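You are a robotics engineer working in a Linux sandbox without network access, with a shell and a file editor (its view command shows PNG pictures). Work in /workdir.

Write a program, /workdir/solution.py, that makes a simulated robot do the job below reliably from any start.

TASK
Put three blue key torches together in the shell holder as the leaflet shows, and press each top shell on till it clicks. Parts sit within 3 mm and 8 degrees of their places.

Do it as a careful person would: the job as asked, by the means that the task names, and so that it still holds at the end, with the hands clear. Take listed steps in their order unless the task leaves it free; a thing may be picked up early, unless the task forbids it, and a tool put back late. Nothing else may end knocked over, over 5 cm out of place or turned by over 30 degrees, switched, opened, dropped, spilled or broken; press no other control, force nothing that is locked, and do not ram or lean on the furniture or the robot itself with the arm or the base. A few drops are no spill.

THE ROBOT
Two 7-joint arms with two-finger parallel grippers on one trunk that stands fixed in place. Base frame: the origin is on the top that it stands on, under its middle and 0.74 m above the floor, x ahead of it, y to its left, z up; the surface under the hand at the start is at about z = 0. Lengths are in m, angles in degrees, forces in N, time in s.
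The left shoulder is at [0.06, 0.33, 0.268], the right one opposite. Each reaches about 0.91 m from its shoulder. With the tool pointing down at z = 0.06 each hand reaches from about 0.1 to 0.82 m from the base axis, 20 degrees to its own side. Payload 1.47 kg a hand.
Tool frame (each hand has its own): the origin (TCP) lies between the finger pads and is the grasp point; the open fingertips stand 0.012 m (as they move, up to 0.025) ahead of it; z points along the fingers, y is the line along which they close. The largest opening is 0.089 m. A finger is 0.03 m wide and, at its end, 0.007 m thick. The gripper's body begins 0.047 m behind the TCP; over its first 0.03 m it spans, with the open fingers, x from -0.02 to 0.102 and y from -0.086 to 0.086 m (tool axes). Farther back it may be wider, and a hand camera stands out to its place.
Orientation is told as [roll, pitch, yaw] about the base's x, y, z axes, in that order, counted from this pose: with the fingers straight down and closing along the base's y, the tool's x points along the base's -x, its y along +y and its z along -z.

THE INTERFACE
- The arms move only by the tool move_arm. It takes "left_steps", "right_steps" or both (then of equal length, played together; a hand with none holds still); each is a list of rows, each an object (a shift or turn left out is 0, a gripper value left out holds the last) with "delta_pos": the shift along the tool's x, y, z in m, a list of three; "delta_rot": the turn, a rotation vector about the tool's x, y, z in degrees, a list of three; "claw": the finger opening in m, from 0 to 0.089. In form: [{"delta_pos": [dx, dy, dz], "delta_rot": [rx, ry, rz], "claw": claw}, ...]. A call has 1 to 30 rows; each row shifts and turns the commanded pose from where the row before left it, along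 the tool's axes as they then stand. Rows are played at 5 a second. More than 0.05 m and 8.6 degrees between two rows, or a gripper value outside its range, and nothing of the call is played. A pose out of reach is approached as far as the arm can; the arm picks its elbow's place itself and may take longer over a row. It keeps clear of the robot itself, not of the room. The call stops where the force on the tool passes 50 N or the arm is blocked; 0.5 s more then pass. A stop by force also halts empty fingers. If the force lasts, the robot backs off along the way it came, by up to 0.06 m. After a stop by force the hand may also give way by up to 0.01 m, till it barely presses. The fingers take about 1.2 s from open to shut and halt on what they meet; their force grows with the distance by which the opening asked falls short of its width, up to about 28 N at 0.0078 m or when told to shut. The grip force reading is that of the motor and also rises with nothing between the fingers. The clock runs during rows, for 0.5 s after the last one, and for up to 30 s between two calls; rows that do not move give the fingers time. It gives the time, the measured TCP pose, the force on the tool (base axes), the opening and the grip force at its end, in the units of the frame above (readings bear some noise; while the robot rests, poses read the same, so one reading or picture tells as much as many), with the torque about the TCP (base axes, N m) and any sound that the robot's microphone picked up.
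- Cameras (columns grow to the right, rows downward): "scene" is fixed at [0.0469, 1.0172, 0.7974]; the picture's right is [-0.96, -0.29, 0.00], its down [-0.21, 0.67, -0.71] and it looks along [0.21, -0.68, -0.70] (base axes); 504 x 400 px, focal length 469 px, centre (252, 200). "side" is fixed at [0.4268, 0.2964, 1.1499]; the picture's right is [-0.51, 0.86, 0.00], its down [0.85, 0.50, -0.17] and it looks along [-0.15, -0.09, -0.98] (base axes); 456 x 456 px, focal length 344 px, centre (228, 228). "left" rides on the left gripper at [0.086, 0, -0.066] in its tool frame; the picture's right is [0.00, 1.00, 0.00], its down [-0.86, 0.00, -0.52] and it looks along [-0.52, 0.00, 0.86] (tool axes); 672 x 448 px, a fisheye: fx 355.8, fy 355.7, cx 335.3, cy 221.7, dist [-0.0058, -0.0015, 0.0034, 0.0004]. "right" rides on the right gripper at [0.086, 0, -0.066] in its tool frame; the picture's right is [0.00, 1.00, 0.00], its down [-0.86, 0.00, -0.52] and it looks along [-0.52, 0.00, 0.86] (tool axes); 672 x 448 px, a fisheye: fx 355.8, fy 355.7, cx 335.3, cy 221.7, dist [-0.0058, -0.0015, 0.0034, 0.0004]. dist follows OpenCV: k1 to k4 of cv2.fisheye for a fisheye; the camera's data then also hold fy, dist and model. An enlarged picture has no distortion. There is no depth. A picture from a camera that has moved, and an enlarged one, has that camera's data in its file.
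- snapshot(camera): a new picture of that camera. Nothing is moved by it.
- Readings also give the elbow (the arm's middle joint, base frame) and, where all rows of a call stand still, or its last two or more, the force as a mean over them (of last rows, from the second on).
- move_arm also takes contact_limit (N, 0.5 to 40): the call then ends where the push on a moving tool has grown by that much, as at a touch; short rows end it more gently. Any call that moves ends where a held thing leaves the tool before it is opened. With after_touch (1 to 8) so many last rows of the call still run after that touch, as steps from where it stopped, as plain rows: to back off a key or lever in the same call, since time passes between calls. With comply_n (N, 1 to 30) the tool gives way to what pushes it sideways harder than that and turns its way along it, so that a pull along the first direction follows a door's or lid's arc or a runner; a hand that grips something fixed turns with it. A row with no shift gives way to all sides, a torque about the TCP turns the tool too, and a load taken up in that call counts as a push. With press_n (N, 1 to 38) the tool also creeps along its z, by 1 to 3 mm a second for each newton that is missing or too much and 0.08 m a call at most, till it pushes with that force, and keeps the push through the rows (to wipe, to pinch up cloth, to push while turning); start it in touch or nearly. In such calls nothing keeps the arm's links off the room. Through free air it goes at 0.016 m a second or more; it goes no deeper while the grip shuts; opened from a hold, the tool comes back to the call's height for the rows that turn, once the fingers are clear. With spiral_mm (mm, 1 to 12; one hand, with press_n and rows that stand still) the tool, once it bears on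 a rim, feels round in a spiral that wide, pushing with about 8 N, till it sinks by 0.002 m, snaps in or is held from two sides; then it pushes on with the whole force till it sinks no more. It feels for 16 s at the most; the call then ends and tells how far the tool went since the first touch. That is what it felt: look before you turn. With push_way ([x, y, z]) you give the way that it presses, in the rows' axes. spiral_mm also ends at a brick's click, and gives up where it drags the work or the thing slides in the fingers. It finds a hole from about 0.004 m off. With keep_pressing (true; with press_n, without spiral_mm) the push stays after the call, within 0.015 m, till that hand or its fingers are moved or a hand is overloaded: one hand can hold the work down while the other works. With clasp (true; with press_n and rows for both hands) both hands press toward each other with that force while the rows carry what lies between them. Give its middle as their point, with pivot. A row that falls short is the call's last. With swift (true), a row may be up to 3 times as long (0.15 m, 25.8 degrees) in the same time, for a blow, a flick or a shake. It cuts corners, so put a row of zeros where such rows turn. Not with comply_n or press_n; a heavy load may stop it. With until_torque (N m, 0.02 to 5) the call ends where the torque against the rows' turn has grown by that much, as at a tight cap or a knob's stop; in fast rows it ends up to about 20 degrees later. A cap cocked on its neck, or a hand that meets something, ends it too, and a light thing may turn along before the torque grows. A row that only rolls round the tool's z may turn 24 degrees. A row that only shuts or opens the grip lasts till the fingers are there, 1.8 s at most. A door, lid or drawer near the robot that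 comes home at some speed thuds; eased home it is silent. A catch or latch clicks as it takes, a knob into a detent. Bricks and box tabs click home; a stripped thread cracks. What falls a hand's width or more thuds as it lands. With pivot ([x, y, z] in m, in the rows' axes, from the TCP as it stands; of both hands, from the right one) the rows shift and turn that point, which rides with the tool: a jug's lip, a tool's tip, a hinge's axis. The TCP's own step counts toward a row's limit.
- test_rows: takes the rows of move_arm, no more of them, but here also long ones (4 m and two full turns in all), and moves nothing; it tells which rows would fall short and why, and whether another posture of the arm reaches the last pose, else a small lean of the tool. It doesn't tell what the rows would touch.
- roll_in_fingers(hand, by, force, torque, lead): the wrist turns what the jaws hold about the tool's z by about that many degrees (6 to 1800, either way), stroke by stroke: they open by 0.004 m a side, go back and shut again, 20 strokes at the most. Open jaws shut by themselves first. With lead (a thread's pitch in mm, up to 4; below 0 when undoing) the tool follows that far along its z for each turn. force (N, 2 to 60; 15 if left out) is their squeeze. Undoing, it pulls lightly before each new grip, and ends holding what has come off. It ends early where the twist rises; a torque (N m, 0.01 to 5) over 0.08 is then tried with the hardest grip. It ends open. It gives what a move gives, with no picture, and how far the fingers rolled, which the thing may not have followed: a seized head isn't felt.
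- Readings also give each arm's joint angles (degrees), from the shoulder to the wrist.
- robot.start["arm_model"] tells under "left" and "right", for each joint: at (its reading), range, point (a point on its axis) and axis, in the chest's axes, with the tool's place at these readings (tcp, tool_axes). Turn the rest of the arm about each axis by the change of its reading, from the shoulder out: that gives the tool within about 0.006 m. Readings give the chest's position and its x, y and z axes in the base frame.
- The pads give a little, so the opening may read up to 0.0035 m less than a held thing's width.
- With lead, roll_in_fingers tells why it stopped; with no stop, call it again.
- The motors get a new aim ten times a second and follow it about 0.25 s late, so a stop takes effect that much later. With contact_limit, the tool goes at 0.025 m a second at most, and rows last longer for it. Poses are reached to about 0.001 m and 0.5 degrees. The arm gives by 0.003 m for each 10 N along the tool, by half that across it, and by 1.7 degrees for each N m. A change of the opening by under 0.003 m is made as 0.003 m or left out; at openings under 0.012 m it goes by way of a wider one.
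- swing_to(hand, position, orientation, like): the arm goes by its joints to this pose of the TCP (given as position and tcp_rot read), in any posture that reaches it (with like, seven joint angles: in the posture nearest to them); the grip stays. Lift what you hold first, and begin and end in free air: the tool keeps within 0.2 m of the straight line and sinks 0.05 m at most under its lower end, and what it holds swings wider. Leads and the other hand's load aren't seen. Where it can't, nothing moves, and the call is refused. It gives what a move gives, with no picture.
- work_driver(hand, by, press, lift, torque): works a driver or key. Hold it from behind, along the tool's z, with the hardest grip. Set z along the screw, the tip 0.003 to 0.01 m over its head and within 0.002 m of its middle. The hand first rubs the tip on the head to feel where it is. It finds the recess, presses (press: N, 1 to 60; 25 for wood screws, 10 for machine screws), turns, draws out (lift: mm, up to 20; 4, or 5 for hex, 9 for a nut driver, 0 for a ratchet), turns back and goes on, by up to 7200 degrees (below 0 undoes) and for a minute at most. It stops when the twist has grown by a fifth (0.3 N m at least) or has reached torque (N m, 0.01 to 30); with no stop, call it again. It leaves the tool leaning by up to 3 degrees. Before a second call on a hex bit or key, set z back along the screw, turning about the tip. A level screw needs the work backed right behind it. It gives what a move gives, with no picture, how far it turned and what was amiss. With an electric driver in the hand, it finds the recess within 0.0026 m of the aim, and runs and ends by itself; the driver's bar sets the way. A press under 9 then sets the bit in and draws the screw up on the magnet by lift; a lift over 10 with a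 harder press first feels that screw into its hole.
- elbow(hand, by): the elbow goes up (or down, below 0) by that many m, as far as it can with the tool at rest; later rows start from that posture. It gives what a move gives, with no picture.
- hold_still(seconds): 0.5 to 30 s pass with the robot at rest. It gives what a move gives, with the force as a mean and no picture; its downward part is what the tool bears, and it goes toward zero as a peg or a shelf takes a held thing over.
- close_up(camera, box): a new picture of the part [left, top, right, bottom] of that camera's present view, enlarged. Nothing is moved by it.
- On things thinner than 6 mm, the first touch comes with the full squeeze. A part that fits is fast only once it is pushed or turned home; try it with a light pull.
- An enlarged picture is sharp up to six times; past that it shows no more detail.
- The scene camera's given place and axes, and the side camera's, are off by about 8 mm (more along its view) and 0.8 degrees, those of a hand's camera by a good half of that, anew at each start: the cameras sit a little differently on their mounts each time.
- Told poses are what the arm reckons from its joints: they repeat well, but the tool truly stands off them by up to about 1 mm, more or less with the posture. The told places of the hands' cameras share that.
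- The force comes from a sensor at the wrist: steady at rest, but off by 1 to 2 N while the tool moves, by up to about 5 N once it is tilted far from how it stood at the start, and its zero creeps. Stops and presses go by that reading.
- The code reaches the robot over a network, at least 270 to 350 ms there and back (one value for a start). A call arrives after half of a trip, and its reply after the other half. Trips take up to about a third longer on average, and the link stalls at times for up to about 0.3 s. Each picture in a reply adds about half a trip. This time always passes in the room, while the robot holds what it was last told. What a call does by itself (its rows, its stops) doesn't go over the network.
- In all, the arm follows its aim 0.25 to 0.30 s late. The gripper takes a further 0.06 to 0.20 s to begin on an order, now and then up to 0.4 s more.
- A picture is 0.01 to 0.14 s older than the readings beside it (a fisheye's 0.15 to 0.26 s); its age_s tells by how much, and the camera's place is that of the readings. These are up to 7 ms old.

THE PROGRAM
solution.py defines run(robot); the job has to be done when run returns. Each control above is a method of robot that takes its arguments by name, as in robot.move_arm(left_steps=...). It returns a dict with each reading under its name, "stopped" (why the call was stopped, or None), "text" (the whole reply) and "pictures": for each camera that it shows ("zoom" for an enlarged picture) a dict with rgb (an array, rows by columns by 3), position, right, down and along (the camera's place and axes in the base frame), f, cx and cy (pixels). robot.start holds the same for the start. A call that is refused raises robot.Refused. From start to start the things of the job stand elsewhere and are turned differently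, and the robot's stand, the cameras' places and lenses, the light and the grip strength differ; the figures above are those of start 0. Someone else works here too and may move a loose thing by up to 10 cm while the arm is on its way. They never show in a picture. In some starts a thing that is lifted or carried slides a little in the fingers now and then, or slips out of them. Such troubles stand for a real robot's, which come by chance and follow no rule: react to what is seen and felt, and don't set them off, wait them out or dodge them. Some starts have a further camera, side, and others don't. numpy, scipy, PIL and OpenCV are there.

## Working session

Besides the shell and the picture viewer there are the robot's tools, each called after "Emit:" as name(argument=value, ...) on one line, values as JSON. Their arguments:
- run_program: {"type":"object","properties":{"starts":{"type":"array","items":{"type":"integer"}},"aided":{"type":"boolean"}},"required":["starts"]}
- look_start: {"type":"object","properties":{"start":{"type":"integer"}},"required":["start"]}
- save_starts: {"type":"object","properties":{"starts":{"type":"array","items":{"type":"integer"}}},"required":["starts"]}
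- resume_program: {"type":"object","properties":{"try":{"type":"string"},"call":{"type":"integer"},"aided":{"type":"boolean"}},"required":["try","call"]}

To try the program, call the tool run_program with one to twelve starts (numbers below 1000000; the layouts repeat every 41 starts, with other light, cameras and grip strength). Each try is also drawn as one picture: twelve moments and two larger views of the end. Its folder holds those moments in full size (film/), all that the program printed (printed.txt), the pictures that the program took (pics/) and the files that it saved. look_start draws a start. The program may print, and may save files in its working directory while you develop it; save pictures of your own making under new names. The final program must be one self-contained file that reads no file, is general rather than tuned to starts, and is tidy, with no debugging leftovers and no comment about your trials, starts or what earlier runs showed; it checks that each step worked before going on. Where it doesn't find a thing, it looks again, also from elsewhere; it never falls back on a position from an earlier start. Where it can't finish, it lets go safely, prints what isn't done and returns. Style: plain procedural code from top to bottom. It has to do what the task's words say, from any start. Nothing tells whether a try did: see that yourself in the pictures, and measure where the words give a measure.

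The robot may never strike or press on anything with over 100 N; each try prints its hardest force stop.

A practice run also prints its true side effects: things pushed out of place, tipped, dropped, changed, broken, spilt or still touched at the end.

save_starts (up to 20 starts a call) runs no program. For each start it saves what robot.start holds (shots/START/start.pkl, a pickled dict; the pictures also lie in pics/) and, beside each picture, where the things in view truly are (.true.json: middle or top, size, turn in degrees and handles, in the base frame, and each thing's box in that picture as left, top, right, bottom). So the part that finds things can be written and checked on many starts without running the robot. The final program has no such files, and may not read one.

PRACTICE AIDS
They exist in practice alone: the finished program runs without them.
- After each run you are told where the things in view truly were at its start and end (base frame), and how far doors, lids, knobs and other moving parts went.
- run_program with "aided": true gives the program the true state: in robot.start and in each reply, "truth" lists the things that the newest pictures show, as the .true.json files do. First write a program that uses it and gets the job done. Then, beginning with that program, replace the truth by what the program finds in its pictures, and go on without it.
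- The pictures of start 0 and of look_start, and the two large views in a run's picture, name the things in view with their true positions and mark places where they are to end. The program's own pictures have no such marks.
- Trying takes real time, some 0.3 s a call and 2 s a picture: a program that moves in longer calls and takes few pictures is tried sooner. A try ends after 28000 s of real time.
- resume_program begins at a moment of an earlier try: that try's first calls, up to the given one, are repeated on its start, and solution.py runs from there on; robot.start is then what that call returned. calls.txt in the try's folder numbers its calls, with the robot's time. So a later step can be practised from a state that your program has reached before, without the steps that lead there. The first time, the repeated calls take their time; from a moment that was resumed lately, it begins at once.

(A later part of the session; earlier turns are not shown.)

```bash
cd /workdir; cat src/50*
```

```text
# ------------------------------------------------------------------ finding things

TABLE_MIDDLE = np.array([340.0, 100.0, 6.0])
ON_MAT = (5, 5, 0.7, 1, 1, 10)
FREE = (8, 8, 8, 2, 2, 3)
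ANYHOW = (5, 5, 5, 15, 15, 15)
AREAS = {'blue': (900, 7000), 'pink': (25, 500), 'pale': (90, 2500), 'tray': (9000, 24000)}
STATIONS = [(300, -10, 20), (300, 45, 15), (300, -55, 20), (480, 35, 35), (480, -40, 35), (290, 100, 12)]


def colours(top):
    """Masks of the mat and of the parts' colours, told by their tint against the mat's."""
    logs = np.log(top['image'] + 8)
    red, blue, light = logs[..., 0] - logs[..., 1], logs[..., 2] - logs[..., 1], logs[..., 1]
    green = top['shown'] & (red < -0.25) & (blue < 0.03)
    if green.any():
        red, blue, light = (values - np.median(values[green]) for values in (red, blue, light))
    lit = top['shown'] & (light > -0.75)
    masks = dict(mat=lit & (np.abs(red) < 0.17) & (np.abs(blue) < 0.06), pink=lit & (red > 0.4) & (blue > 0.12),
                 blue=lit & (blue - 0.25 * red > 0.05) & (red < 0.42))
    masks['pale'] = masks['tray'] = lit & (red > 0.24) & ~masks['blue'] & ~masks['pink']
    return masks


def cover(top, points, grow):
    """The mask of what these points enclose in the picture, grown by some pixels."""
    mask = np.zeros(top['shown'].shape, np.uint8)
    spots = np.rint(pixels(top, apply(inverse(top['pose']), points))).astype(np.int32)
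    cv2.fillConvexPoly(mask, cv2.convexHull(spots), 1)
    return cv2.dilate(mask, np.ones((2 * grow + 1,) * 2, np.uint8)) > 0


def points_of(thing):
    return apply(thing['pose'], KINDS[thing['kind']]['model']['points'])


def nest_pose(world, nest):
    return world['holder'] @ shift(0, (nest - 1) * NEST_PITCH)


def blobs(world, view):
    """Patches of the parts' colours that nothing known accounts for."""
    top = overhead(view, np.r_[view['pose'][:2, 3], 8.0], 440, 1.25)
    known = [apply(world['holder'], PLATE_CORNERS), apply(world['leaflet'], leaflet())]
    known += [wire(circle(max(post[2] + 6, 56)) + post[:2], np.tile([0, 200], 12))[0] for post in POSTS]
    known += [points_of(thing) for thing in world['things'] if thing['kind'] != 'swivel ring' or world['trays']]
    known += [apply(tray, np.vstack(TRAY)) for tray in world['trays']]
    unknown = ~np.any([cover(top, points, 3) for points in known], 0)
    masks, found = colours(top), []
    for colour, (least, most) in AREAS.items():
        labels, count = ndimage.label(ndimage.binary_closing(masks[colour] & unknown, iterations=2))
        for k, region in enumerate(ndimage.find_objects(labels)):
            patch = top['ground'][region][labels[region] == k + 1]
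            if least < len(patch) * 1.25 ** 2 < most and np.ptp(patch, axis=0).max() < 2.2 * np.sqrt(most):
                found.append(dict(colour=colour, middle=patch.mean(0), points=patch))
    return found


def grounded(kind, pose):
    """This pose of a part, shifted so that it touches the table with its middle over the origin."""
    model = KINDS[kind]['model']
    return shift(*-apply(pose, middle_of(model))[:2], -apply(pose, model['points'])[:, 2].min()) @ pose


def lying(kind, down):
    """The pose of a part that lies at the origin with this direction of its own pointing down."""
    axis = np.cross(down, [0, 0, -1]) + [1e-9, 0, 0]
    return grounded(kind, turn(*axis / norm(axis) * np.degrees(np.arctan2(norm(axis), -down[2]))))


def overlap(a, b):
    """Whether two finds take up the same room."""
    hulls = [cv2.convexHull(points_of(thing)[:, :2].astype(np.float32)) for thing in (a, b)]
    share = cv2.intersectConvexConvex(*hulls)[0] / min(cv2.contourArea(hull) for hull in hulls)
    return share > (0.15 if a['kind'] == b['kind'] else 0.5)


def identify(world, arm, blob, strays):
    """Enlarge a patch and add the parts that it turns out to be. Strays are kinds that may lie on any side."""
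    view = close_view(arm, np.vstack([blob['points'] - [0, 0, 8], blob['points'] + [0, 0, 12]]), 12)
    extent = norm(blob['points'] - blob['middle']).max()
    on_tray, results = blob['colour'] == 'tray', []
    for kind, part in KINDS.items():
        if blob['colour'] == part['colours'][0] or (blob['colour'] in part['colours'] and kind in strays):
            reach = 8 + abs(extent - size_of(part['model'])) * 0.8
            for down in part['downs'][:None if kind in strays else 1]:
                guess = shift(*blob['middle'][:2]) @ (shift(z=ON_TRAY) if on_tray else lying(kind, down))
                fits = locate(part['model'], view, guess, reach, 180, ON_MAT, 8 if on_tray else 3)
                results += [(found, kind, pose) for pose, found in fits]
    trace('identify', blob['colour'], blob['middle'][:2], [(k[:4], round(f, 2)) for f, k, p in results])
    for found, kind, pose in sorted(results, key=lambda result: (result[1] == 'top shell') - result[0]):
        thing = dict(kind=kind, pose=pose)
        if (found > (0.55 if strays else 0.42) and share_in_sight(view, points_of(thing)) > 0.85
                and not any(overlap(thing, other) for other in world['things'])):
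            world['things'].append(thing)
            trace('  found', kind, six_of(pose), yaw_of(pose), round(found, 2))
            if on_tray and count_of(world, kind) == 3:
                world['trays'] = [ring['pose'] @ shift(z=-ON_TRAY) for ring in world['things'] if ring['kind'] == kind]
            if not on_tray or world['trays']:
                return


def count_of(world, kind):
    return sum(thing['kind'] == kind for thing in world['things'])


def missing(world):
    return [kind for kind in KINDS if count_of(world, kind) < 3]


def study(world, arm, strays):
    """Find the parts under the hand's camera. Returns whether all are known now."""
    view = wide_view(arm)
    camera = view['pose'][:3, 3]
    tried = []
    while True:
        wanted = {KINDS[kind]['colours'][-1 if world['trays'] else 0] for kind in missing(world)}
        fresh = [blob for blob in blobs(world, view) if blob['colour'] in wanted
                 and norm((blob['middle'] - camera)[:2]) < 0.8 * camera[2]
                 and all(norm(blob['middle'] - middle) > 6 for middle in tried)]
        if not fresh:
            return not wanted
        blob = min(fresh, key=lambda b: norm(b['middle'] - camera))
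        tried.append(blob['middle'])
        identify(world, arm, blob, missing(world) if strays else [])


def survey(world, strays):
    """Look over the table from one place after another. Returns whether all parts were found."""
    for offset in (0, 1):
        for arm in world['arms']:
            for radius, bearing, pitch in STATIONS:
                goal = unpolar(arm, radius + 60 * offset, (bearing + 20 * offset) * arm['side'], HIGH,
                               180 + 50 * offset, 0, pitch)
                if goal[1, 3] * world['arms'][0]['side'] > -480:
                    travel(world, arm, goal, WIDEST)
                    if study(world, arm, strays):
                        return True
    return False


def slants(kind):
    """Directions all round a part, leaving out those that its shape makes alike."""
    k = np.arange(40) + 0.5
    up, angle = 1 - k / 20, 2.39996 * k
    around = np.c_[np.sqrt(1 - up ** 2) * np.cos(angle), np.sqrt(1 - up ** 2) * np.sin(angle), up]
    chosen = [np.divide(down, norm(down)) for down in KINDS[kind]['downs']]
    twins = np.array(KINDS[kind]['twins'])[:, :3, :3]
    for down in around[np.argsort(up)]:
        if (twins @ down @ np.transpose(chosen)).max() < np.cos(np.radians(20)):
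            chosen.append(down)
    return chosen


def hunt(world, arm, kind, place, reach):
    """Search by shape alone round this place for a part that may lie on anything, at any slant."""
    model, views = KINDS[kind]['model'], []
    middle, half = np.r_[place[:2], 18.0], reach + size_of(model)
    for twist, pitch in ((115, 8), (245, 8), (180, 31)):
        travel(world, arm, lookout(world, arm, middle, 170 + half, twist, pitch), WIDEST)
        views.append(close_view(arm, wire(circle(half), 0)[0] + middle))
    others = [thing for thing in world['things'] if norm((thing['pose'][:3, 3] - middle)[:2]) < half + 50]
    top, camera = views[-1], views[-1]['pose'][:3, 3]
    views = [screened(view, others) for view in views]
    for downs in (KINDS[kind]['downs'], slants(kind)):
        rough = []
        for down in downs:
            guess = shift(*middle[:2], PLATE) @ lying(kind, down)
            rough += [refine(model, [top], pose, ANYHOW, (2, 1, 0.5, 0.3), None, 250)
                      for pose in search(model, top, guess, reach, 180, 6)]
        rough = [(pose, found) for pose, found in sorted(rough, key=lambda result: -result[1])
                 if not any(other['kind'] == kind and norm((other['pose'] - pose)[:2, 3]) < 6 for other in others)]
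        fits = []
        for pose, _ in rough[:8]:
            ray = (pose[:3, 3] - camera) / (pose[2, 3] - camera[2])
            guesses = [shift(*ray * rise) @ pose for rise in (0, -5, 5, -10, 10, 15, 20, 25)]
            fits.append(best_fit(model, views, guesses, ANYHOW))
        pose, found = max(fits, key=lambda result: result[1], default=(None, 0))
        trace('hunt', kind, middle, [round(f, 2) for _, f in rough[:8]], [round(f, 2) for _, f in fits], pose is not None and six_of(pose))
        if found > 0.5:
            world['things'].append(dict(kind=kind, pose=pose))
            return True
    return False


def find_again(world, arm, thing):
    """A part isn't where it should be: look round that place, then all over the table and the holder."""
    world['things'] = [other for other in world['things'] if other is not thing]
    kind, place = thing['kind'], thing['pose'][:3, 3] * [1, 1, 0]
    known = count_of(world, kind)
    for twist in (180, 90, 270):
        travel(world, arm, lookout(world, arm, place, 280, twist, 31), WIDEST)
        study(world, arm, True)
        if count_of(world, kind) > known or (twist == 180 and hunt(world, arm, kind, place, 55)):
            return
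    survey(world, True)
    for centre in [nest_pose(world, nest) @ shift(-18) for nest in range(3)] + [tray @ shift(23) for tray in world['trays']]:
        if count_of(world, kind) == known:
            hunt(world, world['arms'][0], kind, centre[:3, 3], 75)


def find_holder(views):
    """The holder's pose and the share of its edges found, in the view that shows it best."""
    results = [(None, 0.0)]
    for view in views:
        top = overhead(view, np.r_[view['pose'][:2, 3], PLATE], 440, 2.5)
        labels, count = ndimage.label(ndimage.binary_fill_holes(colours(top)['blue']))
        for k in np.flatnonzero(np.bincount(labels.ravel())[1:] * 2.5 ** 2 > 14000):
            middle = top['ground'][labels == k + 1].mean(0)
            results += locate(HOLDER, view, shift(*middle), 70, 180, FREE, 2)
    return max(results, key=lambda result: result[1])


def find_leaflet(views):
    """The leaflet stands where no view shows the mat, with mat before it and beside it."""
    tops = [overhead(view, TABLE_MIDDLE, 720, 3.0) for view in views]
    mat = np.any([colours(top)['mat'] for top in tops], 0)
    signs = np.where(mat, -1, np.any([top['shown'] for top in tops], 0)).astype(np.float32)
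    offsets = np.stack(np.meshgrid(np.arange(-90, 91) * 3.0, np.arange(90, -91, -1) * 3.0, [0]), -1)[:, :, 0]
    results = []
    for yaw in np.arange(-24, 25, 1.5):
        x, y, _ = np.moveaxis(apply(turn(z=-yaw), offsets), -1, 0)
        inside = (x > 0) & (x < 60) & (np.abs(y) < 212)
        around = (x > -30) & (x < 60) & (np.abs(y) < 242) & ~inside
        scores = cv2.filter2D(signs, -1, (inside / inside.sum() - around / around.sum()).astype(np.float32))
        x, y, _ = tops[0]['ground'].reshape(-1, 3)[scores.argmax()]
        results.append((scores.max(), shift(x, y) @ turn(z=yaw)))
    return max(results, key=lambda result: result[0])[1]


def settle_camera(world, arm, sights):
    """Place the camera on the hand, and the holder on the table, so that they agree with all sights.

    A sight is the tool's pose (None for the pads), points of a model, and where the camera saw them.
    """
    def misses(values):
        eye, plate = arm['eye'] @ pose_from(values[:6]), world['holder'] @ pose_from(values[6:])
        errors = [values / [80, 80, 80, 10, 10, 10, 200, 200, 200, 5, 5, 50], [(plate[2, 3] - PLATE) / 3]]
        for tool, points, seen in sights:
            if tool is None:
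                errors.append(3 * (apply(inverse(eye), points) - seen).mean(0))
            else:
                now = apply(inverse(tool @ eye) @ plate, points)
                errors.append((now / norm(now)[:, None] - seen / norm(seen)[:, None]).ravel() * 200 / len(seen) ** 0.5)
        return np.concatenate(errors)

    result = least_squares(misses, np.zeros(12))
    trace('calibrated', arm['hand'], result.x, np.sqrt(2 * result.cost / max(len(sights), 1)))
    arm['eye'] = arm['eye'] @ pose_from(result.x[:6])
    world['holder'] = world['holder'] @ pose_from(result.x[6:])


def calibrate(world, arm):
    """Find how the camera truly sits on the hand, from views of the holder from several sides and of the pads."""
    sights, points = [], HOLDER['points'][::8]
    for twist, pitch, nest in ((180, 31, 0), (250, 0, 1), (290, 31, -1), (180, 0, -1), (110, 0, 1), (70, 31, 0)):
        target = apply(world['holder'], [0, nest * NEST_PITCH, 0])
        travel(world, arm, lookout(world, arm, target, 200, twist, pitch), WIDEST)
        view = close_view(arm, apply(world['holder'], HOLDER['points']), 15)
        pose, found = locate(HOLDER, view, world['holder'], 30, 4, FREE, 1)[0]
        trace('sight', arm['hand'], twist, six_of(pose), round(found, 2))
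        if found > 0.5:
            sights.append((arm['pose'], points, apply(inverse(view['pose']) @ pose, points)))
    settle_camera(world, arm, sights)
    set_fingers(arm, 45)
    points = np.vstack([apply(finger_pose(arm['gap'], yaw), finger()['points']) for yaw in (0, 180)])
    view = close_view(arm, apply(arm['pose'], points))
    views = [dict(view, screens=view['screens'][:0], yaw=yaw) for yaw in (0, 180)]
    values, found = fit(finger(), views, lambda v, one: inverse(arm['eye']) @ shift(*v[:3])
                        @ finger_pose(arm['gap'] + v[3], one['yaw']), np.zeros(4), [2, 2, 2, 0.5], (1, 0.5, 0.25, 0.15))
    trace('pads', values, found)
    if found > 0.35:
        sights.append((None, points, apply(inverse(arm['eye']), points + values[:3])))
        settle_camera(world, arm, sights)
    return len(sights) >= 5


def take_stock(robot):
    """Find the holder, the leaflet and the parts."""
    arms = [new_arm(robot, hand) for hand in ('left', 'right')]
    world = dict(arms=arms, things=[], trays=[], holder=None, leaflet=None)
    for arm in arms:
        move(arm, [at_height(arm['pose'], HIGH + 10)], claw=WIDEST)
    views = []
    for arm in arms:
        for radius, bearing in ((330, -50), (330, -10), (380, 30)):
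            travel(world, arm, unpolar(arm, radius, bearing * arm['side'], HIGH, 180, 0, 31))
            views.append(wide_view(arm))
        world['holder'], found = find_holder(views)
        trace('holder', found)
        if found > 0.45:
            break
    world['leaflet'] = find_leaflet(views)
    trace('holder', six_of(world['holder']), 'leaflet', six_of(world['leaflet']))
    for arm in arms[::-1]:
        calibrate(world, arm)
        for view in views:
            view['pose'] = view['tool'] @ view['arm']['eye']
    world['leaflet'] = find_leaflet(views)
    trace('holder', six_of(world['holder']), 'leaflet', six_of(world['leaflet']))
    survey(world, False)
    return world
```

```bash
cd /workdir; cat src/60* 
```

```text
# ------------------------------------------------------------------ choosing a grip

# Where the fingertips' middle is on a part, the tool's yaws, and the part's width there. With these
# grips the fingers keep clear of the torch as the part is put in; the first yaw gives the better view.
SEAT_GRIPS = {
    'bottom shell': (-13, 3.3, 7, (0, 180), 44.4),
    'cell module': (-6, -1.85, 10.5, (0, 180), 13.9),
    'reflector': (9, 0, -1.3, (0, 180), 27.8),
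    'button': (-14, 0.05, 2.0, (180, 0), 11.9),
    'swivel ring': (-8.2, 0, -4, (0, 180), 29.8),
    'top shell': (-13, 3.3, RIM + 0.3, (0, 180), 44.4),
}
# Grips that only serve to lay a part down anew: a point between the pads, the part's axis along which
# they close, its width there and a price.
OTHER_GRIPS = {
    'bottom shell': [((-13, 3.3, 11), 1, 44.4, 0), ((33, 0, 11), 1, 32.7, 1)],
    'cell module': [((-4, -1.85, 9), 1, 13.9, 0), ((0.1, 2, 9), 0, 38, 0.5), ((-4, -1, 8.9), 2, 17.85, 0)],
    'reflector': [((9, 0, 0), 1, 27.8, 0), ((0, 0, 0), 0, 21.7, 1)],
    'button': [((0, 0.05, 3.8), 1, 11.9, 0), ((0, -1.1, 3.8), 0, 13.1, 1), ((0, 0, 3.8), 2, 7.55, 0)],
    'swivel ring': [((-8.2, 0, 0), 1, 29.8, 0)],
    'top shell': [((-13, 3.3, 21), 1, 44.4, 0), ((33, 0, 21), 1, 32.7, 1)],
}
# Upright with the middle of the pads or an end of them, or leaning with their lower corner: lean, offset, price.
STANCES = [(0, 0, 0), (0, 10, 0.7), (0, -10, 0.7)] + [(lean * sign, -11 * sign, lean / 20)
                                                      for lean in (12, 24, 36, 48, 58) for sign in (1, -1)]


def seat_grips(kind):
    x, y, z, yaws, width = SEAT_GRIPS[kind]
    return [dict(pose=hand_pose(x, y, z + tip_ahead(width), yaw), width=width, play=1.9,
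                 price=0.8 * (kind == 'button' and yaw != yaws[0])) for yaw in yaws]


def quarter_turns(kind, pose):
    """How far a part at this pose is tipped from its usual way of lying."""
    usual = KINDS[kind]['downs'][0]
    return np.degrees(np.arccos(np.clip(-pose[2, :3] @ usual / norm(usual), -1, 1))) / 90


def lowest(tool, gap):
    """The height of the fingertips, or that of the hand's body less a margin."""
    points = hand_points(gap)
    return (apply(tool, points)[:, 2] - 6 * (points[:, 2] < -20)).min()


def release_for(kind, grip, width):
    """How best to put down a part in this grip, from as low and as near to its usual lie as the hand allows."""
    options = []
    for down in KINDS[kind]['downs']:
        rest = lying(kind, down)
        for tilt in (0, 10, -10, 20, -20) + (40, -40, 60, -60) * kind.endswith('shell'):
            pose = grounded(kind, turn(*tilt * (rest @ grip)[:3, 1]) @ rest)
            drop = max(0.3 - lowest(pose @ grip, width), 0)
            options.append(dict(release=raised(pose, drop), rest=rest,
                                price=5 * quarter_turns(kind, rest) + abs(tilt) / 15 + drop / 3))
    return min(options, key=lambda option: option['price'])


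def other_grips(kind, pose):
    """Grips for a part that lies at this pose, each with the way to put it down again."""
    grips = []
    for twin in KINDS[kind]['twins'][:1 if quarter_turns(kind, pose) < 0.2 else None]:
        for middle, axis, width, price in OTHER_GRIPS[kind]:
            across = (pose @ twin)[:3, axis]
            frame = shift(*apply(pose @ twin, middle)) @ turn(z=np.degrees(np.arctan2(-across[0], across[1])))
            frame = frame @ turn(x=np.degrees(np.arcsin(np.clip(across[2], -1, 1))))
            for half in (0, 180) * bool(abs(across[2]) < 0.72):
                for lean, offset, extra in STANCES:
                    tips = frame @ shift(z=-2 - 4 * np.cos(np.radians(lean))) @ turn(z=half) @ turn(y=lean) @ shift(offset)
                    tool = tips @ DOWN @ shift(z=-tip_ahead(width))
                    sunk = max(apply(pose, KINDS[kind]['model']['points'])[:, 2].min() + 0.3 - lowest(tool, width), 0)
                    if sunk < 7:
                        grip = inverse(pose @ twin) @ raised(tool, sunk)
                        way = release_for(kind, grip, width)
                        grips.append(dict(way, pose=twin @ grip, release=way['release'] @ inverse(twin), width=width,
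                                          play=5 - sunk, price=way['price'] + price + extra + 4 * abs(across[2])))
    return sorted(grips, key=lambda grip: grip['price'])


def bodies_on_table(world, but):
    """The corner points of everything that may be in the way of taking this part."""
    bodies = [points_of(thing) for thing in world['things'] if thing is not but and not ('nest' in thing and 'in' in but)]
    bodies += [apply(nest_pose(world, nest), pin) for nest in range(3) for pin in pins() if 'in' not in but]
    return bodies + [apply(world['holder'], PLATE_CORNERS)] + [apply(tray, piece) for tray in world['trays'] for piece in TRAY]


def posture_price(world, arm, tool, gap):
    """How awkward this pose of the tool is for the arm; infinite where it can't take it."""
    if not (in_reach(arm, tool, 3) and in_reach(arm, raised(tool, 50), 3)):
        return np.inf
    room = room_left(world, apply(tool, hand_points(gap)))
    failures = sum(max(gap_between(at_height(pose, tool[2, 3]), tool)) < 10 for pose in arm['failed'])
    price = max(0, 20 - room) / 5 + (not in_reach(arm, tool, 12)) + 0.5 * arm['parked'] + 4 * failures
    return np.inf if room < 4 or failures > 1 else price


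def ways_to_take(world, thing, grips):
    """The arms, grips and openings with which the part can be taken as it lies, with their prices."""
    fenced = fences([body for body in bodies_on_table(world, thing) if norm(body - thing['pose'][:3, 3]).min() < 260])
    ways = []
    for grip in grips:
        tool = thing['pose'] @ grip['pose']
        sunk = max(points_of(thing)[:, 2].min() + 0.3 - lowest(tool, grip['width']), 0)
        arms = [arm for arm in world['arms'] if in_reach(arm, tool) and sunk <= max(grip['play'], 0.1)]
        for lift, slack in [(lift, slack) for lift in (0, 2, 4) for slack in (12, 6) if arms and lift <= max(grip['play'], 0)]:
            pose, gap = raised(tool, sunk + lift), grip['width'] + slack
            points = apply(pose, np.vstack([hand_points(gap), hand_points(grip['width'])]))
            room = clearance(fenced, points[points[:, 2] < 80])
            if room > 1.2:
                price = grip['price'] + (slack < 12) + max(0, 4 - room) / 2 + lift
                ways += [dict(grip, arm=arm, gap=gap, pose=inverse(thing['pose']) @ pose,
                              price=price + posture_price(world, arm, pose, gap)) for arm in arms]
                break
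    return sorted((way for way in ways if way['price'] < np.inf), key=lambda way: way['price'])


def direct_way(world, thing, seat):
    """The best way to take the part so that the same grip serves at its seat, or None."""
    grips = seat_grips(thing['kind']) if quarter_turns(thing['kind'], thing['pose']) < 0.2 else []
    ways = [dict(way, price=way['price'] + posture_price(world, way['arm'], seat @ way['pose'], way['gap']))
            for way in ways_to_take(world, thing, grips)]
    return min((way for way in ways if way['price'] < np.inf), key=lambda way: way['price'], default=None)


def stop_for(world, thing, way, seat):
    """A free place to lay the part that is held in this way, from where it can go on towards its seat; or None."""
    kind, tipped = thing['kind'], quarter_turns(thing['kind'], way['rest'])
    spots = np.stack(np.meshgrid(np.arange(130, 500, 20.0), np.arange(-300, 700, 20.0), [0]), -1).reshape(-1, 1, 3)
    others = dict(world, things=[other for other in world['things'] if other is not thing])
    fenced = fences(bodies_on_table(others, {}))
    room = np.minimum(clearance(fenced, spots), room_left(world, spots) - 70)
    spots = spots[room > size_of(KINDS[kind]['model']) + 20, 0]
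    spots = spots[np.argsort(norm(spots - thing['pose'][:3, 3]) + norm(spots - seat[:3, 3]))]
    righting = [grip for grip in other_grips(kind, way['rest']) if quarter_turns(kind, grip['rest']) < tipped - 0.3
                ][:6] if tipped > 0.2 else []
    for spot in spots[::3]:
        for yaw in (0, 45, -45, 90, -90, 135, -135, 180):
            place = shift(*spot) @ turn(z=yaw_of(seat) + yaw)
            tool, laid = place @ way['release'] @ way['pose'], dict(kind=kind, pose=place @ way['rest'])
            if (posture_price(world, way['arm'], tool, way['gap']) < 1
                    and clearance(fenced, apply(tool, hand_points(way['gap']))) > 3):
                onward = ways_to_take(others, laid, righting)[:1] if righting else [direct_way(others, laid, seat)]
                if any(step and step['price'] < (righting[0]['price'] if righting else 0) + 1.6 for step in onward):
                    return place
    return None


def relay_way(world, thing, seat):
    """A way to take the part, with a stop on the table where it can be gripped anew; or None."""
    for way in ways_to_take(world, thing, other_grips(thing['kind'], thing['pose']))[:8]:
        stop = stop_for(world, thing, way, seat)
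        if stop is not None:
            return dict(way, stop=stop)
    return None
```

```bash
cd /workdir; cat src/70* src/80* dev/first.py dev/log.py tools/plan.py
```

```text
# ------------------------------------------------------------------ taking a part

IN_HAND = (3, 1, 3, 2, 8, 2)


def lower(arm, goal, heights, step=1.5):
    """Go down to the goal by way of these heights over it, till something is met. Returns the height left."""
    for height in heights:
        if arm['pose'][2, 3] > goal[2, 3] + height and move(arm, [raised(goal, height)], step, contact_limit=3):
            break
    trace('    lower', heights[-1], arm['pose'][:3, 3] - goal[:3, 3], six_of(inverse(goal) @ arm['pose'])[3:], arm['force'], arm['gap'])
    return arm['pose'][2, 3] - goal[2, 3]


def rise(arm):
    move(arm, [raised(arm['aim'], 8), clear_above(arm, arm['aim'], arm['gap'])], 12)


def holds(way):
    return way['width'] - 4.5 < way['arm']['gap'] < way['width'] + 2.5


def let_go(way, slack=5):
    arm = way['arm']
    set_fingers(arm, max(way['width'], arm['gap']) + slack)
    trace('  opened', arm['gap'], arm['force'])
    arm['load'] = arm['load'][:0]
    rise(arm)


def look_again(world, arm, thing):
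    """Measure a loose part from close by. Returns how far it lies from where it was thought to be, or None."""
    model = KINDS[thing['kind']]['model']
    view = close_view(arm, points_of(thing), 12)
    results = locate(model, view, thing['pose'], 4, 5, ON_MAT, 1) + locate(model, view, thing['pose'], 12, 180, ON_MAT, 2)
    pose, found = max(results, key=lambda result: result[1])
    trace('  look', thing['kind'], arm['hand'], six_of(pose), 'moved', six_of(inverse(thing['pose']) @ pose), [round(float(f), 2) for p, f in results])
    if found < 0.42:
        return None
    off = max(gap_between(thing['pose'], pose))
    thing['pose'] = pose
    return off


def take(world, thing, way):
    """Look at the part again, grip it and lift it. Returns whether the hand holds it."""
    arm, tool = way['arm'], thing['pose'] @ way['pose']
    if not travel(world, arm, clear_above(arm, tool, way['gap']), min(way['gap'] + 20, WIDEST)):
        arm['failed'] += [tool, tool]
        return False
    off = look_again(world, arm, thing)
    if off is None:
        find_again(world, arm, thing)
    if off is None or off > 5:
        return False
    tool = thing['pose'] @ way['pose']
    tips = apply(tool, hand_points(way['width']))[:, 2].min()
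    move(arm, [raised(tool, 28 - min(tips, 0))], claw=way['gap'])
    left = lower(arm, tool, (14, 5 - min(tips, 0)), 4)
    if tips < 3.5:
        # So near the mat, its height is felt.
        over = max(tips - points_of(thing)[:, 2].min(), 0.3) + tip_ahead(way['width']) - tip_ahead(arm['gap'])
        left = lower(arm, tool, (-9,), 2) + over
        move(arm, [raised(tool, left)])
        left += min(tips, 0)
    elif left < 6.5:
        left = lower(arm, tool, (0,), 2.5)
    arrived = left < 3.5 and norm((arm['pose'] - tool)[:2, 3]) < 2.5
    if arrived:
        set_fingers(arm, max(way['width'] - 8, 0))
    trace('  gripped', left, arm['gap'], arm['force'], arm['pose'][:3, 3] - tool[:3, 3])
    if not (arrived and holds(way)):
        trace('  GRIP FAILED')
        arm['failed'].append(tool)
        let_go(way, way['gap'] - max(way['width'], arm['gap']))
        return False
    way['held'] = inverse(arm['pose']) @ thing['pose']
    arm['load'] = apply(way['held'], KINDS[thing['kind']]['model']['points'])
    thing.pop('in', None)
    rise(arm)
    return still_held(world, thing, way)


def still_held(world, thing, way):
    """Whether the part is still between the fingers; if it isn't, it is looked for."""
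    arm = way['arm']
    thing['pose'] = arm['pose'] @ way['held']
    if holds(way):
        return True
    trace('  LOST', thing['kind'], six_of(thing['pose']), arm['gap'], arm['text'][:200].split('\n')[0], arm['text'][-60:].split('\n')[-1])
    let_go(way)
    find_again(world, arm, thing)
    return False


def measure_held(thing, way):
    """See how the part lies in the fingers now. Returns whether it was seen."""
    arm, model = way['arm'], KINDS[thing['kind']]['model']
    thing['pose'] = arm['pose'] @ way['held']
    views = [close_view(arm, points_of(thing), 8)]
    tips = arm['pose'] @ shift(apply(way['held'], middle_of(model))[0], 0, tip_ahead(way['width']) - 4)
    for slides, tilts in (((0, 3, -3), (0,)), ((0, 3, -3, 6, -6), (0, 12, -12, 24, -24))):
        guesses = [tips @ shift(x, 0, z) @ turn(y=tilt) @ inverse(tips) @ thing['pose']
                   for x in slides for z in slides[:3] for tilt in tilts]
        pose, found = best_fit(model, views, guesses, IN_HAND, arm['pose'])
        trace('  held', six_of(inverse(thing['pose']) @ pose), found, 'gap', arm['gap'])
        if found > 0.56:
            break
    if found > 0.4:
        thing['pose'], way['held'] = pose, inverse(arm['pose']) @ pose
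    return found > 0.4


def lay_down(world, thing, way, stop):
    """Put the held part on the table, at this pose."""
    arm = way['arm']
    travel(world, arm, clear_above(arm, stop @ inverse(way['held']), arm['gap']), step=25)
    if not still_held(world, thing, way):
        return
    measure_held(thing, way)
    tool = stop @ inverse(way['held'])
    lowest = apply(tool, hand_points(way['width']))[:, 2].min()
    move(arm, [raised(tool, 22 - min(lowest, 0))], 12)
    lower(arm, tool, (5,), 4)
    lower(arm, tool, (-4,))
    if not still_held(world, thing, way):
        return
    trace('  laid', thing['kind'], six_of(stop))
    thing['pose'] = stop
    let_go(way)


# ------------------------------------------------------------------ putting a part in

IN_NEST = (2, 2, 1.5, 0.4, 0.4, 1.5)
# For each kind of part: how far over its seat it meets the first thing that could stop it, how low in
# the torch the fingertips can go, how far it may drop into its seat, and how far it may sit off the pads' place.
SEATING = {
    'bottom shell': (9, 1, 0, 6), 'cell module': (6, RIM, 3, 4), 'reflector': (8, RIM, 4.5, 5),
    'button': (4, RIM, 3.3, 1.5), 'swivel ring': (4, 2, 0, 6), 'top shell': (4, RIM - 3, 0, 6)}
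# Where to aim beside the seat, along and across the part, in one try after another.
NUDGES = [(0, 0), (0, 0.5), (0, -0.5), (0, 0), (-0.7, 0), (0.7, 0)]


def parts_in(world, nest):
    return {thing['kind']: thing for thing in world['things'] if thing.get('nest') == nest}


def vantage(world, thing, way, seat, points):
    """A pose near the seat, with the tool turned as for it, from which the camera sees these points."""
    arm = way['arm']
    above = clear_above(arm, seat @ way['pose'], arm['gap'])
    choices = []
    for x in (0, -20, -40, -60):
        for y in (0, 35, -35, 70, -70):
            tool = above @ shift(x, y)
            if in_reach(arm, tool, 3) and room_left(world, apply(tool, np.vstack([hand_points(60), arm['load']]))) > 6:
                view = screened(dict(outlook(arm, tool), **arm['lens']), [dict(thing, pose=tool @ way['held'])])
                choices.append((share_in_sight(view, points) - np.hypot(x, y) / 400, tool))
    return max(choices, key=lambda choice: choice[0], default=(0, above))[1]


def measure_nest(world, view, nest):
    """The pose of the torch in this nest: that of its bottom shell, or of the outline printed for it; or None."""
    parts = parts_in(world, nest)
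    shell = parts.pop('bottom shell', None)
    model, pose = (KINDS['bottom shell']['model'], shell['pose']) if shell else (NEST, nest_pose(world, nest))
    guesses = [pose @ shift(x, y) for x, y in ((0, 0), (2, 0), (-2, 0), (0, 1.6), (0, -1.6))]
    seen, found = best_fit(model, [screened(view, parts.values())], guesses, IN_NEST)
    trace('  nest', nest, six_of(inverse(nest_pose(world, nest)) @ seen), found)
    if found < 0.4:
        return None
    if shell:
        shell['pose'] = seen
    return seen


def height_to_spare(thing, way):
    """How far over its seat the part will be when the fingertips meet the torch; None if the grip has gone astray."""
    kind, grip = thing['kind'], inverse(way['held'])
    _, floor, drop, leeway = SEATING[kind]
    spare = max(floor - apply(KINDS[kind]['seat'] @ grip, hand_points(way['width']))[:, 2].min(), 0)
    slide = (apply(grip, [0, 0, 25]) - apply(way['pose'], [0, 0, 25]))[0]
    trace('  grip off', spare, slide, gap_between(grip, way['pose'])[1])
    return spare if spare <= drop and -6 < slide < leeway and gap_between(grip, way['pose'])[1] < 16 else None


def put_in(world, thing, way, nest):
    """Lower the held part into its seat and let go. If it won't go in, it is laid on the table."""
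    arm, kind = way['arm'], thing['kind']
    torch = nest_pose(world, nest)
    outline = apply(torch, NEST['points'])
    for nudge in NUDGES:
        arrived = travel(world, arm, vantage(world, thing, way, torch @ KINDS[kind]['seat'], outline), step=25)
        if not still_held(world, thing, way):
            return
        if not arrived:
            arm['failed'].append(torch @ KINDS[kind]['seat'] @ way['pose'])
            break
        spare = height_to_spare(thing, way) if measure_held(thing, way) else None
        seen = measure_nest(world, screened(close_view(arm, outline, 8), [thing]), nest)
        if spare is None or seen is None:
            break
        seat = seen @ KINDS[kind]['seat']
        tool, entry = seat @ shift(*nudge) @ inverse(way['held']), SEATING[kind][0]
        move(arm, [at_height(tool, arm['pose'][2, 3]), raised(tool, entry + 14)], 15)
        if not still_held(world, thing, way):
            return
        left = lower(arm, tool, (entry + 8, entry + 4.5, entry + 1.5), 3)
        if left < entry + 3:
            left = lower(arm, tool, (-3,))
        trace('  left', kind, left, 'spare', spare, 'nudge', nudge)
        if left < spare + (2.9 if kind == 'top shell' else 1.6) or not holds(way):
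            if kind == 'top shell' and holds(way):
                thing['clicked'] = push(arm, 12)
            thing.update(pose=seat, nest=nest)
            let_go(way, 2.4 if kind == 'button' else 5)
            return
        trace('  STUCK')
        rise(arm)
    trace('  GIVING UP THIS GRIP')
    stop = stop_for(world, thing, dict(way, pose=inverse(way['held'])), torch @ KINDS[kind]['seat'])
    lay_down(world, thing, way, stop)


def push(arm, force):
    """Press down with this force from where the tool touches. Returns whether that clicked."""
    start = arm['pose']
    play(arm, [{}] * 10, press_n=force, comply_n=2)
    arm['aim'] = arm['pose']
    trace('  pressed', force, six_of(inverse(start) @ arm['pose']), arm['force'], arm['text'].split('\n')[-1][:12])
    return any(sound in line for line in arm['text'].splitlines() if line.startswith('heard') for sound in ('snap', 'click'))


def press_shut(world, arm, nest):
    """Press the top shell on with the shut fingertips."""
    top = parts_in(world, nest)['top shell']
    yaw = 180 * round((yaw_of(arm['pose'] @ DOWN) - yaw_of(top['pose'])) / 180)
    for x, force in ((-6, 32), (-6, 38), (-24, 38), (24, 38)):
        tool = top['pose'] @ hand_pose(x, 0, 2 * RIM + tip_ahead(0), yaw)
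        travel(world, arm, clear_above(arm, raised(tool, 8), 0), 0)
        move(arm, [raised(tool, 9)])
        lower(arm, tool, (-4,))
        top['clicked'] = push(arm, force) or top.get('clicked')
        rise(arm)
        if top['clicked']:
            return


def sits(thing, torch, views):
    """Measure a part of the torch. Returns whether it was seen, and whether it is in its place."""
    part = KINDS[thing['kind']]
    seat = torch @ part['seat']
    pose, found = best_fit(part['model'], views, [raised(seat, z) for z in (0, 3, 6)], (2, 2, 2, 4, 4, 4))
    distance, angle = gap_between(seat, pose)
    good = found > 0.42 and distance < 2.6 and angle < 6
    trace('  check', thing['kind'], six_of(inverse(seat) @ pose), found, '' if good else 'BAD')
    thing['pose'] = pose if found > 0.42 else seat
    return found > 0.42, good


def inspect(world, arm, nest):
    """Look whether the parts of this torch sit in their places; those that don't count as loose again."""
    parts = parts_in(world, nest)
    closed = 'top shell' in parts
    doubted = [parts['top shell']] if closed else list(parts.values())
    twist, torch = polar(arm, arm['pose'])[3], parts['bottom shell']['pose']
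    for again in (0, 1, 2):
        target = np.mean([points_of(thing).mean(0) for thing in doubted], 0)
        travel(world, arm, lookout(world, arm, target, 165, twist + again * (60 if twist < 180 else -60), 10 * again), WIDEST)
        view = close_view(arm, np.vstack([points_of(thing) for thing in parts.values()]), 6)
        if not closed:
            measure_nest(world, view, nest)
            torch = parts['bottom shell']['pose']
        results = []
        for thing in doubted:
            near = close_view(arm, points_of(thing), 10) if again else view
            others = [other for other in parts.values() if other is not thing]
            base = nest_pose(world, nest) if thing['kind'] == 'bottom shell' else torch
            results.append((thing, *sits(thing, base, [screened(near, others)])))
        doubted = [thing for thing, _, good in results if not good]
        if not doubted:
            return
    for thing, seen, good in results:
        if not good and not thing.get('clicked'):
            trace('  MISPLACED', thing['kind'], seen)
            thing['in'] = thing.pop('nest')


# ------------------------------------------------------------------ the job


def next_move(world, kind, nests):
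    """The loose part of this kind that is easiest to bring to one of these nests, the way and the nest; or None."""
    loose = [thing for thing in world['things'] if thing['kind'] == kind and 'nest' not in thing]
    seats = {nest: nest_pose(world, nest) @ KINDS[kind]['seat'] for nest in nests}
    for planner in (direct_way, relay_way):
        moves = []
        for thing in loose:
            ways = [(planner(world, thing, seat), nest) for nest, seat in seats.items()]
            ways = [(way, nest) for way, nest in ways if way]
            moves += [(way['price'] + len(ways) + 3 * thing.get('tries', 0), thing, way, nest) for way, nest in ways]
        if moves:
            return min(moves, key=lambda move: move[0])[1:]
    return None


def nests_lacking(world, kind):
    """The nests that hold all the parts before this kind, and not this one."""
    before = list(KINDS)[:list(KINDS).index(kind)]
    held = [parts_in(world, nest) for nest in range(3)]
    return [nest for nest in range(3) if kind not in held[nest] and all(other in held[nest] for other in before)]


def advance(world, kind):
    """Bring one part of this kind nearer to its seat. Returns whether there was anything to try."""
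    choice = next_move(world, kind, nests_lacking(world, kind))
    if choice is None:
        trace('NO WAY', kind)
        return False
    thing, way, nest = choice
    trace(kind, 'to', nest, way['arm']['hand'], 'price', way['price'], 'relay' * ('stop' in way))
    thing['tries'] = thing.get('tries', 0) + 1
    if take(world, thing, way):
        if 'stop' in way:
            lay_down(world, thing, way, way['stop'])
            thing['tries'] -= 1
        else:
            put_in(world, thing, way, nest)
    if 'nest' in thing:
        if kind == 'top shell':
            press_shut(world, way['arm'], nest)
        inspect(world, way['arm'], nest)
    save_world(world)
    return True


def assemble(world):
    moves_left = dict.fromkeys(KINDS, 14)
    while True:
        kind = next((kind for kind in KINDS if moves_left[kind] and nests_lacking(world, kind)), None)
        if kind is None:
            break
        moves_left[kind] = moves_left[kind] - 1 if advance(world, kind) else 0
    for arm in world['arms']:
        park(world, arm)
    for nest in range(3):
        parts = parts_in(world, nest)
        missing = [kind for kind in KINDS if kind not in parts]
        if missing:
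            print('Not done: torch %d lacks its %s.' % (nest + 1, ', '.join(missing)))
        elif not parts['top shell'].get('clicked'):
            print('Not done: the top shell of torch %d has not clicked.' % (nest + 1))

def run(robot):
    if 'RESUME_CALL' in globals():
        world = resumed(robot)
    else:
        world = take_stock(Counted(robot))
        save_world(world)
    counts = [count_of(world, k) for k in KINDS]
    if counts != [3] * 6: print(counts)
    assemble(world)

import pickle, time, base64
np.set_printoptions(suppress=True, linewidth=200, precision=2)
LOG = open('log.txt', 'w')
SHOTS = []
CALLS = [0]
def trace(*a):
    LOG.write(' '.join(str(round(float(x), 2)) if isinstance(x, (float, np.floating)) else str(x).replace('np.float64', '') for x in a) + '\n'); LOG.flush()
log = trace
_view_from = view_from
def view_from(arm, picture):
    view = _view_from(arm, picture)
    SHOTS.append(dict(hand=arm['hand'], pose=arm['pose'], eye=arm['eye'], gap=arm['gap'], f=picture['f'], position=np.array(picture['position'])))
    pickle.dump(SHOTS, open('meta.pkl', 'wb'))
    LOG.write('[%d] ' % (len(SHOTS) - 1))
    return view
class Counted:
    def __init__(self, robot): self.robot = robot; self.start = robot.start; self.Refused = robot.Refused
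    def __getattr__(self, name):
        def call(**k):
            CALLS[0] += 1
            return getattr(self.robot, name)(**k)
        return call
def save_world(world, name=None):
    strip = lambda a: {k: v for k, v in a.items() if k != 'robot'}
    pickle.dump(dict(world, arms=[strip(a) for a in world['arms']]), open(name or 'world_%d.pkl' % CALLS[0], 'wb'))
    if not name: trace('=== saved at call', CALLS[0], 'cpu', time.process_time())
def resumed(robot):
    CALLS[0] = RESUME_CALL
    world = pickle.loads(base64.b64decode(RESUME_WORLD))
    robot = Counted(robot)
    for arm in world['arms']: arm['robot'] = robot
    return world
exec(open('/workdir/tools/vis.py').read())
import time
def trace(*a): pass
np.set_printoptions(suppress=True,precision=1,linewidth=200)
def first_world(run,s):
    fs=glob.glob(f'/workdir/runs/{run}_start{s}/world_*.pkl')
    return pickle.load(open(min(fs,key=lambda f:int(f.split('_')[-1][:-4])),'rb'))
def simulate(w):
    notes=[]
    for kind in KINDS:
        for n in range(9):
            nests=nests_lacking(w,kind)
            if not nests: break
            t=time.time(); c=next_move(w,kind,nests); t=time.time()-t
            if c is None:
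                notes.append('NOWAY %s %s nests %s'%(kind,[(x['pose'][:2,3].round().tolist(),round(yaw_of(x['pose']))) for x in w['things'] if x['kind']==kind and 'nest' not in x],nests))
                for x,nest in zip([x for x in w['things'] if x['kind']==kind and 'nest' not in x],nests): x.update(nest=nest,pose=nest_pose(w,nest)@KINDS[kind]['seat'])
                break
            thing,way,nest=c
            for a in w['arms']: a['parked']=a is not way['arm']
            if 'stop' in way:
                notes.append('%s:%s%d/%.1f'%(thing['kind'][:3],way['arm']['hand'][0],norm(polar(way['arm'],thing['pose']@way['pose'])[4:]),way['price'])+(' %.0fs'%t if t>5 else ''))
                thing['pose']=way['stop']@way['rest']
            else:
                if way['price']>3: notes.append('(%s %.1f)'%(kind[:3],way['price']))
                thing.update(nest=nest,pose=nest_pose(w,nest)@KINDS[kind]['seat'])
    return notes
if __name__=='__main__':
    for run,s in [('020',s) for s in range(2,7)]+[('025',s) for s in range(7,19)]:
        if len(sys.argv)>1 and s%2!=int(sys.argv[1]): continue
        print(s,' '.join(simulate(first_world(run,s))),flush=True)
```

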